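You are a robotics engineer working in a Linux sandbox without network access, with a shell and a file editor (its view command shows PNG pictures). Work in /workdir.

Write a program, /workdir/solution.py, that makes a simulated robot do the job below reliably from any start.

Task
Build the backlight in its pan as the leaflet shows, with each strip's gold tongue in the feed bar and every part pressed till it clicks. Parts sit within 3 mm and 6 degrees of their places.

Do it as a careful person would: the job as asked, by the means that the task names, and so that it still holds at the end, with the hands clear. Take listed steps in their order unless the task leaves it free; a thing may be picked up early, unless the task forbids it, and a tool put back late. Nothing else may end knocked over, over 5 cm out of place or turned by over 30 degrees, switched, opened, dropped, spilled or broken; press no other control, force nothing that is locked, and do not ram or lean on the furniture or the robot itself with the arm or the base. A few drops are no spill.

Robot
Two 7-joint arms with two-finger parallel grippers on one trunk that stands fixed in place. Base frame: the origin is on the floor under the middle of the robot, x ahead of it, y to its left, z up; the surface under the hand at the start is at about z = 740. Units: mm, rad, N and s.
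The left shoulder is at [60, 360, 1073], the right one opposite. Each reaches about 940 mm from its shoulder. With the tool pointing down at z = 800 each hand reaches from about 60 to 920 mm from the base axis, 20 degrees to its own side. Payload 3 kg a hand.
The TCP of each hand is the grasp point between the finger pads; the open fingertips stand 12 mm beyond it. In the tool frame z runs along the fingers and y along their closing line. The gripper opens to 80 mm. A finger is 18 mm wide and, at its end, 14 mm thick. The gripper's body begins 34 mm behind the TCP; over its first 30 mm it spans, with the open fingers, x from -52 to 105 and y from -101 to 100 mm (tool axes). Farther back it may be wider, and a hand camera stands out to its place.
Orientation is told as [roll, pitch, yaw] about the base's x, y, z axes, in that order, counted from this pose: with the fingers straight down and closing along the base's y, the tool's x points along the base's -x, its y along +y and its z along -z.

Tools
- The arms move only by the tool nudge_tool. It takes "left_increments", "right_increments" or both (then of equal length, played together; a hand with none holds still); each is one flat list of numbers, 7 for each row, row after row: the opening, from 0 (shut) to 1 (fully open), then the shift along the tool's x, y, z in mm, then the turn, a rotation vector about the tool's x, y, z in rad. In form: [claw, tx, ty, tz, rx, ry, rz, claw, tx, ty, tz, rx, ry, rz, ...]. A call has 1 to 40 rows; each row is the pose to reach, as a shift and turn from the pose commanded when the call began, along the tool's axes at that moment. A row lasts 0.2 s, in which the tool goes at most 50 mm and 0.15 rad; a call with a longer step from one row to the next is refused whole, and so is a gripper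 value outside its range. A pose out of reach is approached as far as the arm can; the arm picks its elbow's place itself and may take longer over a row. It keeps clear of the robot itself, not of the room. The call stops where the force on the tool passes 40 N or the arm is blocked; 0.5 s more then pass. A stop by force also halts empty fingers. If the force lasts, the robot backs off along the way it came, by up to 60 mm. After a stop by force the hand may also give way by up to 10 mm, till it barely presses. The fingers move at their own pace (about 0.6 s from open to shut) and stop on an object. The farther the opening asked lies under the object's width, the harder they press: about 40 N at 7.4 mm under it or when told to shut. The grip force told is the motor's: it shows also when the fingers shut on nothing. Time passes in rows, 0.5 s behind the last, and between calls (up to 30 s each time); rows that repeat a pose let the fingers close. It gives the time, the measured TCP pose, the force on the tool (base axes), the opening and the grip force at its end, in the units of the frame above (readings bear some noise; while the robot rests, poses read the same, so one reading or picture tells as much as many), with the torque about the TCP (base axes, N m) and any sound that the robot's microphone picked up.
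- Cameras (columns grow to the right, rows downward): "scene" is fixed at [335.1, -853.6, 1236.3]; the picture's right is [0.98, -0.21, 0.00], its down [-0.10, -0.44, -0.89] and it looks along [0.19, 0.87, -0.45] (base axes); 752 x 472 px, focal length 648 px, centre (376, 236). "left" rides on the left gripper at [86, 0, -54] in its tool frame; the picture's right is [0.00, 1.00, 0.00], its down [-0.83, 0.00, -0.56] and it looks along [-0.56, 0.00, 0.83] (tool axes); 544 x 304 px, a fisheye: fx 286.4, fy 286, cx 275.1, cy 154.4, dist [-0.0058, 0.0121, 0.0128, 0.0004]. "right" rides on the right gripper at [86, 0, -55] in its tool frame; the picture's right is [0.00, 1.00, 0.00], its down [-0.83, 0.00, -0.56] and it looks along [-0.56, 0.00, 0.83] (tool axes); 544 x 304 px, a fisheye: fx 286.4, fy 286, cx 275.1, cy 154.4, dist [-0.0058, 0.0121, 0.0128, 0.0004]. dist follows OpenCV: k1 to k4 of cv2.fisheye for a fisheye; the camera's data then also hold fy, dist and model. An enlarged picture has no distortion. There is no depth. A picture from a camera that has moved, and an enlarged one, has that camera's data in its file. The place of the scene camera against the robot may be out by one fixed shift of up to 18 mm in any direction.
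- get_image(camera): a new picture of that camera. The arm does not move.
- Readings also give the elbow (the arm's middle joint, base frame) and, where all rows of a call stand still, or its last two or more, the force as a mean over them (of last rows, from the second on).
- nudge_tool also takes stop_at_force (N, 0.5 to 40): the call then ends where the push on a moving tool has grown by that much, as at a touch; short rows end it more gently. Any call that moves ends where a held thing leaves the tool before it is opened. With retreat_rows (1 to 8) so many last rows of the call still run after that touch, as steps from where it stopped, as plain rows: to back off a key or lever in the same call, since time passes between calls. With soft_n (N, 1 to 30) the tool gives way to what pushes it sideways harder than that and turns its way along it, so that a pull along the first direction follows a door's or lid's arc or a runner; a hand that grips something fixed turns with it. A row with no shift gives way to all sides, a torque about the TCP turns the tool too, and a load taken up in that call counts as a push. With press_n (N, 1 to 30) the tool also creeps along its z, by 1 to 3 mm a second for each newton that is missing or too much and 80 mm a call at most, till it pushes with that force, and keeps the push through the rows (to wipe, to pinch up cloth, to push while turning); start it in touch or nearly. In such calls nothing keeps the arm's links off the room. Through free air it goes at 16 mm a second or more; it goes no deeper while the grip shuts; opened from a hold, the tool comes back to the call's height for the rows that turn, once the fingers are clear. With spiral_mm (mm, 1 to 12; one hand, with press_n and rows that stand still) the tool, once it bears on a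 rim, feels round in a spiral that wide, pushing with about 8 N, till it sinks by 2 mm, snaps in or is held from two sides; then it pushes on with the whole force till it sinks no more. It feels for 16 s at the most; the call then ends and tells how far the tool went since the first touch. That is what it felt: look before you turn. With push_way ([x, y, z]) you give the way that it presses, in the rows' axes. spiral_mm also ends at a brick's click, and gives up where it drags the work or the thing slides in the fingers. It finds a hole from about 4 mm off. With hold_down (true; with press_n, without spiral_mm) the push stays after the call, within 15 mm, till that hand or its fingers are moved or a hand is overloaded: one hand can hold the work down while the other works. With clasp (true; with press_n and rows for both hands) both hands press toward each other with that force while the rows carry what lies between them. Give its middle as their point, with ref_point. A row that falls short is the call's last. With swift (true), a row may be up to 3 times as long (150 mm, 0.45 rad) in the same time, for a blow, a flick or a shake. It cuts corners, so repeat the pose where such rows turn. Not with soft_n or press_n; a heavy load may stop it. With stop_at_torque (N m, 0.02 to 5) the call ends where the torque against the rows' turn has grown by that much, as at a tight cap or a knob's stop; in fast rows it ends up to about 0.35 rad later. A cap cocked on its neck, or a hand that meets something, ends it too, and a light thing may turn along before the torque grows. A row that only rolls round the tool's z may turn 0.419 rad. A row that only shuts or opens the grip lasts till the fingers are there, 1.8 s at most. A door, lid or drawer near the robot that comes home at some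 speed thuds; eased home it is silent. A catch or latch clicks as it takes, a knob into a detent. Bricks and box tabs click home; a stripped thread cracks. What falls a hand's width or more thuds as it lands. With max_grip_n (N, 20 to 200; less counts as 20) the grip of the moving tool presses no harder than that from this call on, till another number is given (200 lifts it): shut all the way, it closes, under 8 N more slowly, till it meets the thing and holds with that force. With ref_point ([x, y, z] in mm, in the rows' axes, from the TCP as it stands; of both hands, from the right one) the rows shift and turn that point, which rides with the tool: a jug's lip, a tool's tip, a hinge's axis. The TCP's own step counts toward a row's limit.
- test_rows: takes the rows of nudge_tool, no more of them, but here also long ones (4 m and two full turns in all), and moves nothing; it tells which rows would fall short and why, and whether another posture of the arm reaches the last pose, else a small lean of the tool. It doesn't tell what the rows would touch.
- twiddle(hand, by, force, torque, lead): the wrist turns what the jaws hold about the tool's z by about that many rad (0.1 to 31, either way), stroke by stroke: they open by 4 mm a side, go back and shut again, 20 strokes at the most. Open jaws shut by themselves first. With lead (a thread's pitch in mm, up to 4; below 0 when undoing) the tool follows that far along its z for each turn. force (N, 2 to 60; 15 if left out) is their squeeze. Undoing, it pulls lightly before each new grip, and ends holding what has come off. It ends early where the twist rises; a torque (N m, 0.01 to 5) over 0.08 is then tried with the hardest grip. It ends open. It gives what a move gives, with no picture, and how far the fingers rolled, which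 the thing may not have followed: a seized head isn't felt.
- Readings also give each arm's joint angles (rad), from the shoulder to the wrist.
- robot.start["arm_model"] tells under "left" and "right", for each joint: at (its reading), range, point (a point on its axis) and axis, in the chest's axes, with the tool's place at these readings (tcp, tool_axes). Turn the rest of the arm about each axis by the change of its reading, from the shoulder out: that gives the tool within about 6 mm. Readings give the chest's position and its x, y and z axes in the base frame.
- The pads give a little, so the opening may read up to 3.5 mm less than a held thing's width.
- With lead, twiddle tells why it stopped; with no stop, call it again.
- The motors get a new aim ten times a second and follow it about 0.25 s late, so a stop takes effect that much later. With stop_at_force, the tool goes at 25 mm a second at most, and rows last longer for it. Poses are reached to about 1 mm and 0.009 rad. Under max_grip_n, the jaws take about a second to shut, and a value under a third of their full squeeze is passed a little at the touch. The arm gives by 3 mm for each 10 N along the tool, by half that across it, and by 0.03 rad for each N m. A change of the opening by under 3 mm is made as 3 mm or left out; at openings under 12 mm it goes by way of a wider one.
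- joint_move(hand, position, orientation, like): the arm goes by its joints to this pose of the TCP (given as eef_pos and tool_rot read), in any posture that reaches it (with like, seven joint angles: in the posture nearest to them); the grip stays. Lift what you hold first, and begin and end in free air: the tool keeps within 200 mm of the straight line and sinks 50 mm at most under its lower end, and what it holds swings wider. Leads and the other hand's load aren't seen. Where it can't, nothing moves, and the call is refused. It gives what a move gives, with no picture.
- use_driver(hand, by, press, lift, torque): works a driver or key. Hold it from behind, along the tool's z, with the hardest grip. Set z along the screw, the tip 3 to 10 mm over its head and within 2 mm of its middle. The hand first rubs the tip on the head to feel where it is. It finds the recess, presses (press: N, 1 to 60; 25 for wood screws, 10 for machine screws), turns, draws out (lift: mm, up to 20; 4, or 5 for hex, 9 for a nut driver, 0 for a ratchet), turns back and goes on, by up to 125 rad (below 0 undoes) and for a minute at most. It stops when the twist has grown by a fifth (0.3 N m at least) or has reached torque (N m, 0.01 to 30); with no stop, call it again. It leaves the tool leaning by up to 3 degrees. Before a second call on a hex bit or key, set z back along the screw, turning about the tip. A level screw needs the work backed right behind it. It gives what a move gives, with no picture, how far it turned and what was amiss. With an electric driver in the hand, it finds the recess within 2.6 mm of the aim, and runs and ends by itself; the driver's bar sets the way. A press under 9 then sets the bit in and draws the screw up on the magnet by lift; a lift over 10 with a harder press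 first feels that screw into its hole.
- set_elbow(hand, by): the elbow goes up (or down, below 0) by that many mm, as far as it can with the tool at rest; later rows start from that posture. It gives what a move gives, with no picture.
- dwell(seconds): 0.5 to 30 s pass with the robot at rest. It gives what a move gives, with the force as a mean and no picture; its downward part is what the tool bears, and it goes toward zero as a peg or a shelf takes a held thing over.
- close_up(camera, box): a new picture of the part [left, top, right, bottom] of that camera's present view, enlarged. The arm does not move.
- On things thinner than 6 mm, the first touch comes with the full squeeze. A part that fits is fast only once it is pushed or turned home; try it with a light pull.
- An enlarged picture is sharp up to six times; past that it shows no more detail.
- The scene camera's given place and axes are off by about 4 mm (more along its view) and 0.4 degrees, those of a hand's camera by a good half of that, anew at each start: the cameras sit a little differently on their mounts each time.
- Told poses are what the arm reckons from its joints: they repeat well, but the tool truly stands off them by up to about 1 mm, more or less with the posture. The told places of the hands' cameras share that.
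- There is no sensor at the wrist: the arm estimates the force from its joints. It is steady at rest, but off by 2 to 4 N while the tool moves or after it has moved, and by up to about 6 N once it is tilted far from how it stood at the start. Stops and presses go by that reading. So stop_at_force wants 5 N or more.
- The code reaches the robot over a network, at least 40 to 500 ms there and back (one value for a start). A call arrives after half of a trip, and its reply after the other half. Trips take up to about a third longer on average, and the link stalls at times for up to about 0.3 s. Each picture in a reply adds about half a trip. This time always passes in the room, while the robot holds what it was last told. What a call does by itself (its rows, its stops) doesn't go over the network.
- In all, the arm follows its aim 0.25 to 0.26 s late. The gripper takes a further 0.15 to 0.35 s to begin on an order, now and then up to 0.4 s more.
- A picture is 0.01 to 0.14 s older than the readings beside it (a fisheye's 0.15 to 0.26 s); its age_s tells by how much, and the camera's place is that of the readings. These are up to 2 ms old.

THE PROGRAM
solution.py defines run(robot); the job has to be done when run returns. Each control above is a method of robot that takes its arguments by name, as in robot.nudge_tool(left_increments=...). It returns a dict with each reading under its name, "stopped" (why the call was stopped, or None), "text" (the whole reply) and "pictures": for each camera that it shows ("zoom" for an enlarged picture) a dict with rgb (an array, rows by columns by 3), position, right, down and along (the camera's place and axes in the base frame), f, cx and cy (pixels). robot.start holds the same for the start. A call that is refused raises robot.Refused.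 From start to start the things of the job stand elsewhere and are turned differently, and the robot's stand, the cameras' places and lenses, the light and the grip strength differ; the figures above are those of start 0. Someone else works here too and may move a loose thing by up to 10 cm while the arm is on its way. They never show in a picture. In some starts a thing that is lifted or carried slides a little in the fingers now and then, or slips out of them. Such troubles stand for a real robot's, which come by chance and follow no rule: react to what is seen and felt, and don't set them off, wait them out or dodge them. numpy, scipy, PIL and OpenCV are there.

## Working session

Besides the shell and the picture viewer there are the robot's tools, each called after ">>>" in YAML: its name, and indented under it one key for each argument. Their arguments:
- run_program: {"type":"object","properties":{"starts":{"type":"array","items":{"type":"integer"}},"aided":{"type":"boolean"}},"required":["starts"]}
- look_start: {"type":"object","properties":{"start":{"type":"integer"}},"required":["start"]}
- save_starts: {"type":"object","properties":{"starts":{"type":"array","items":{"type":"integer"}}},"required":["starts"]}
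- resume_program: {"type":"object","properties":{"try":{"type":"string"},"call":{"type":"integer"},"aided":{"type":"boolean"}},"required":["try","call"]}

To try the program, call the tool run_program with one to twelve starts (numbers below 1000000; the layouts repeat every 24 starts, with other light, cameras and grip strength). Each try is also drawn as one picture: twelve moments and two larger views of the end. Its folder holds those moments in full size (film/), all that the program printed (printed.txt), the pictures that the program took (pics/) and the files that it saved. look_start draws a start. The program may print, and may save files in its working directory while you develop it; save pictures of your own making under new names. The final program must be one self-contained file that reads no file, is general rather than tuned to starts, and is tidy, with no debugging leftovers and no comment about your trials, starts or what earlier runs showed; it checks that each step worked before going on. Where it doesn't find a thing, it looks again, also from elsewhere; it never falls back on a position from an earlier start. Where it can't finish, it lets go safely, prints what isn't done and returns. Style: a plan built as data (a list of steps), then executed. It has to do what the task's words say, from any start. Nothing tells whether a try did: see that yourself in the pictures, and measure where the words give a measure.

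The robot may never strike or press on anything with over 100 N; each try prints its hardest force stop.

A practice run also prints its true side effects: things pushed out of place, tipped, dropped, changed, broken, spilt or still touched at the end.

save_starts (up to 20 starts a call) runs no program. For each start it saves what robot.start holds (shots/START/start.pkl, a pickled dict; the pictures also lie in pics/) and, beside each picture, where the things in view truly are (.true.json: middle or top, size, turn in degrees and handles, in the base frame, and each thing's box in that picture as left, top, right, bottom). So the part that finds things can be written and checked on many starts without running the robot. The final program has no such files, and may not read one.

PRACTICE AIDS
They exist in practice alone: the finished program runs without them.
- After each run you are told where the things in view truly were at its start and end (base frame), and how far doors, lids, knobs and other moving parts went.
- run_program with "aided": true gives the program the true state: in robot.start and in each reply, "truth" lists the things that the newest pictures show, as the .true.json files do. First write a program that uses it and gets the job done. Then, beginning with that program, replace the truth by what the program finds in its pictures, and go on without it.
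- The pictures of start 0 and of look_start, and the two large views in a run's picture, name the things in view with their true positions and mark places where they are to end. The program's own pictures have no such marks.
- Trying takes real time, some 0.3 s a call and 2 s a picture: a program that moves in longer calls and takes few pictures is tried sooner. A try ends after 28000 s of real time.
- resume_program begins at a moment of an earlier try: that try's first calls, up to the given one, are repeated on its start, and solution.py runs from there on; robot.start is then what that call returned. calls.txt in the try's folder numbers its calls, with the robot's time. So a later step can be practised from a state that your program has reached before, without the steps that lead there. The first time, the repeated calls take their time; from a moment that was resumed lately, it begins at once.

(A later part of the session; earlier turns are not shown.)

```bash
cd /workdir && cmp solution.py final_074.py && echo same && grep -nE "open\(|pickle|imwrite|savez|\.save\(|truth|start [0-9]|trial|debug|TODO" solution.py; grep -n "print(" solution.py; sed -n 1,40p solution.py; tail -90 solution.py; for s in 370 371 372 374 375 376 377 378 379 380 386 397; do echo -n "$s: "; grep -ciE "thud" runs/074_start$s/calls.txt; done; ls runs/074_start370
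```

```text
same
779:    def trial(middle, tilt, spread):
792:    fits = [trial(raised(floor, height) @ PIN_MIDDLE, 0, (3, 3, 1, 0, 0, 0)) for height in (0, HOLDER_TOP - STEM)]
794:        fits += [trial(floor @ frame((0, 0, height), yaw), tilt, (3, 3, 0, 0, 0, 0.3))
797:        fits += [trial(floor @ frame((0, 0, height), yaw), tilt, (3, 3, 4, 0, 0.2, 0.3))
1775:                print(f"{step}: {mishap}")
1784:                print(mishap)
1791:    print("Not done: " + "; ".join(map(str, undone)) if undone else "Every part has clicked home.")
"""Builds the backlight in its pan: feed bar, four light strips, five support pins, two end rails.

Each hand first calibrates its camera on its own finger pads and on the pan. Then, for each step
of the plan, a part is found, gripped, measured in the fingers, set on its seat and pressed till
its click is heard. Poses are 4 x 4 matrices; units are mm, rad and N.
"""
import copy
import functools
import itertools
from dataclasses import dataclass, replace

import cv2
import numpy as np
from numpy.linalg import inv, norm
from scipy import ndimage
from scipy.linalg import block_diag
from scipy.spatial import cKDTree
from scipy.spatial.transform import Rotation

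PI = np.pi


# ---------------------------------------------------------------- geometry

def frame(xyz=(0, 0, 0), yaw=0.0, pitch=0.0, roll=0.0):
    pose = np.eye(4)
    pose[:3, :3] = Rotation.from_euler("xyz", [roll, pitch, yaw]).as_matrix()
    pose[:3, 3] = xyz
    return pose


def facing(place, target):
    """The frame at a place whose z points at a target."""
    ray = target - place
    return frame(place, np.arctan2(ray[1], ray[0]), np.arccos(ray[2] / norm(ray)))


def levelled(pose):
    """The frame with the place and the heading of a pose, but upright."""
    return frame(pose[:3, 3], angles(pose)[0])
        carry = self.choose(parts, held_out)
        if carry is None:
            raise Trouble(f"no hand gets at the {parts[0].kind.name}")
        self.pick_up(carry)
        if carry.part.overturned or carry.part.on_edge:
            self.turn_face_up()
        self.lay_out()
        return carry.part

    def next_parts(self, kind):
        """The parts to choose from: what lies in the pan or on top of others has to go first."""
        if kind is PIN:
            return self.standing_pins()
        ranks = {part: part.bulk[:, 2].mean() + 12 * self.over_pan(part) for part in self.parts(kind)}
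        return [part for part, rank in ranks.items() if rank > max(ranks.values()) - 4]

    def prepare(self, step):
        """How a part gets to the seat of a step; where none lies ready for that, one is first made ready."""
        parts, seats = self.next_parts(step.kind), functools.partial(seats_for, step.kind, self.pan @ step.seat)
        if not parts:
            raise Trouble(f"no {step.kind.name} is to be seen")
        if step.kind is PIN:
            carry = self.choose(parts, seats)
        else:
            carry = (self.choose([part for part in parts if not part.cant], seats, TOUCH)
                     or self.choose([self.lay_flat(parts)], seats))
        if carry is None:
            raise Trouble(f"no hand gets the {step.kind.name} to its seat")
        return carry

    def set_in(self, step):
        """Fetches a part and leaves it lying in its seat."""
        def seat_seen(view):
            pan = self.refit_pan([view], (1.5, 1.5, 0.4, 0, 0, 0.004), (2.5, 1.5, 1, 0.6), frame(view.hand_pose[:3, 3]))
            return (self.pan if pan is None else pan) @ seat

        carry = self.prepare(step)
        self.pick_up(carry)
        if step.kind is RAIL and carry.arm.width < RAIL.width - 1.4:
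            self.roll_rail(PI / 2)
            raise Trouble("the end rail lay on its side")
        seat = inv(self.pan) @ carry.goal
        self.listen()
        self.set_down(seat_seen, step.aside)
        self.let_go()
        return carry.part, angles(carry.put)[0]

    def install(self, step):
        self.listen()
        lying = [part for part in self.parts(step.kind) if lies_in(part, self.pan @ step.seat)]
        part, yaw = (lying[0], 0) if lying else self.set_in(step)
        self.press_home(part, yaw)
        self.loose.remove(part)
        self.done.append(step)
        self.tried = []

    def press_again(self):
        while self.brushed:
            self.press_home(Part(PIN, self.pan @ self.brushed.pop().seat), 0, must_click=False)

    def achieve(self, step):
        """Tries a step till it is done; after a mishap the hand is emptied and the bench looked over anew."""
        for attempt in range(ATTEMPTS):
            try:
                self.put_back()
                self.get_bearings()
                if step not in self.done:
                    if attempt or not self.loose:
                        self.survey(max(attempt - 1, 0))
                    self.install(step)
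                self.press_again()
                return True
            except self.mishaps as mishap:
                print(f"{step}: {mishap}")
        return False

    def retire(self):
        """Lets go and takes the hands clear."""
        for action in (self.put_back, self.put_back, *[functools.partial(self.use, None)] * 2):
            try:
                action()
            except self.mishaps as mishap:
                print(mishap)


def run(robot):
    job = Job(robot, PLAN)
    undone = list(itertools.dropwhile(job.achieve, PLAN))
    job.retire()
    print("Not done: " + "; ".join(map(str, undone)) if undone else "Every part has clicked home.")
370: 0
371: 0
372: 0
374: 0
375: 0
376: 0
377: 0
378: 0
379: 0
380: 0
386: 0
397: 0
calls.txt
film
film.png
pics
printed.txt
solution.py
```

View /workdir/runs/074_start370/film.png

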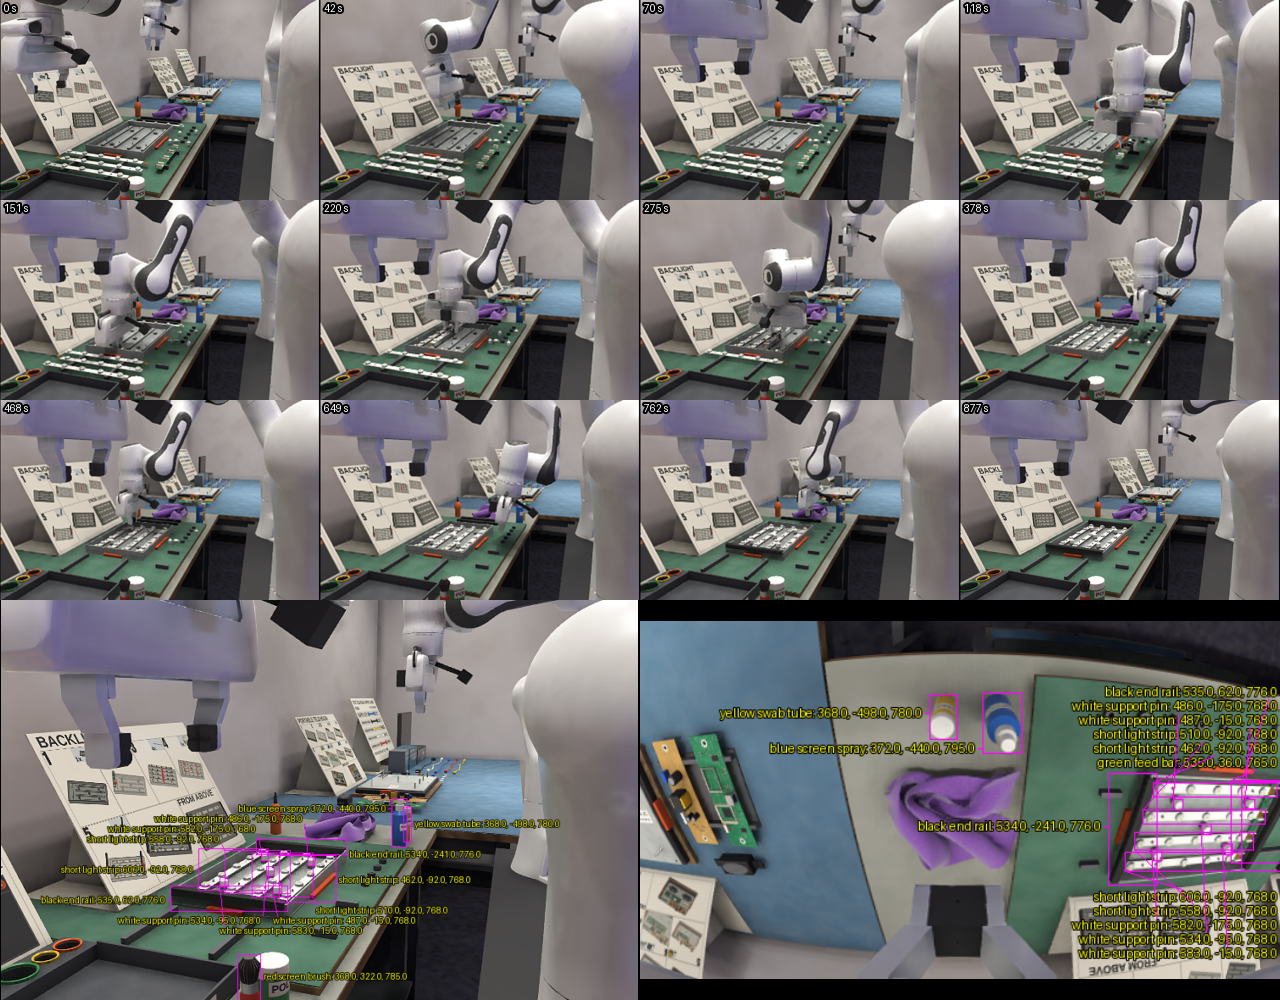

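View /workdir/runs/074_start379/film.png

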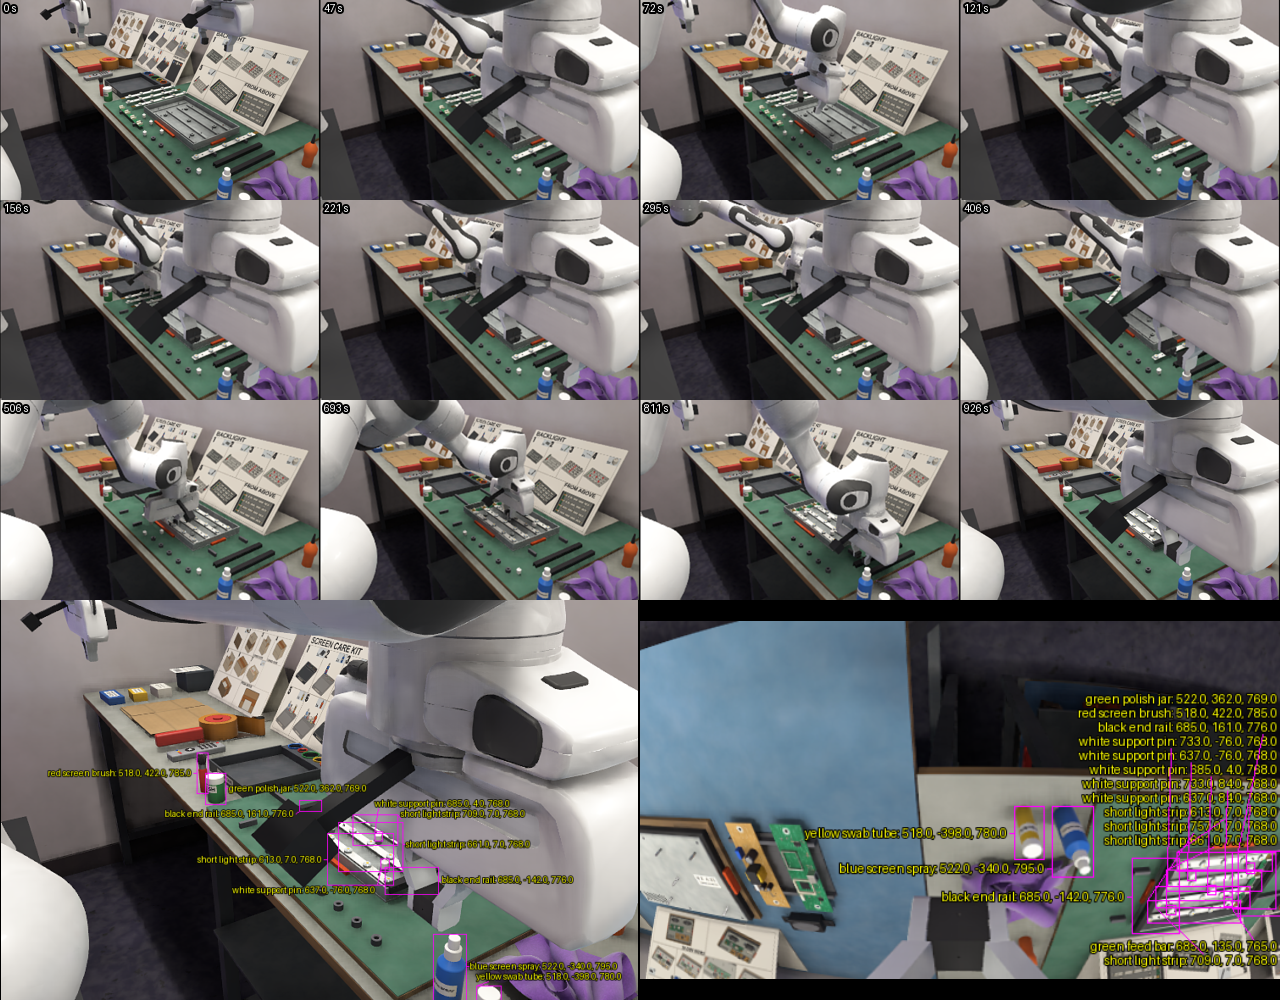

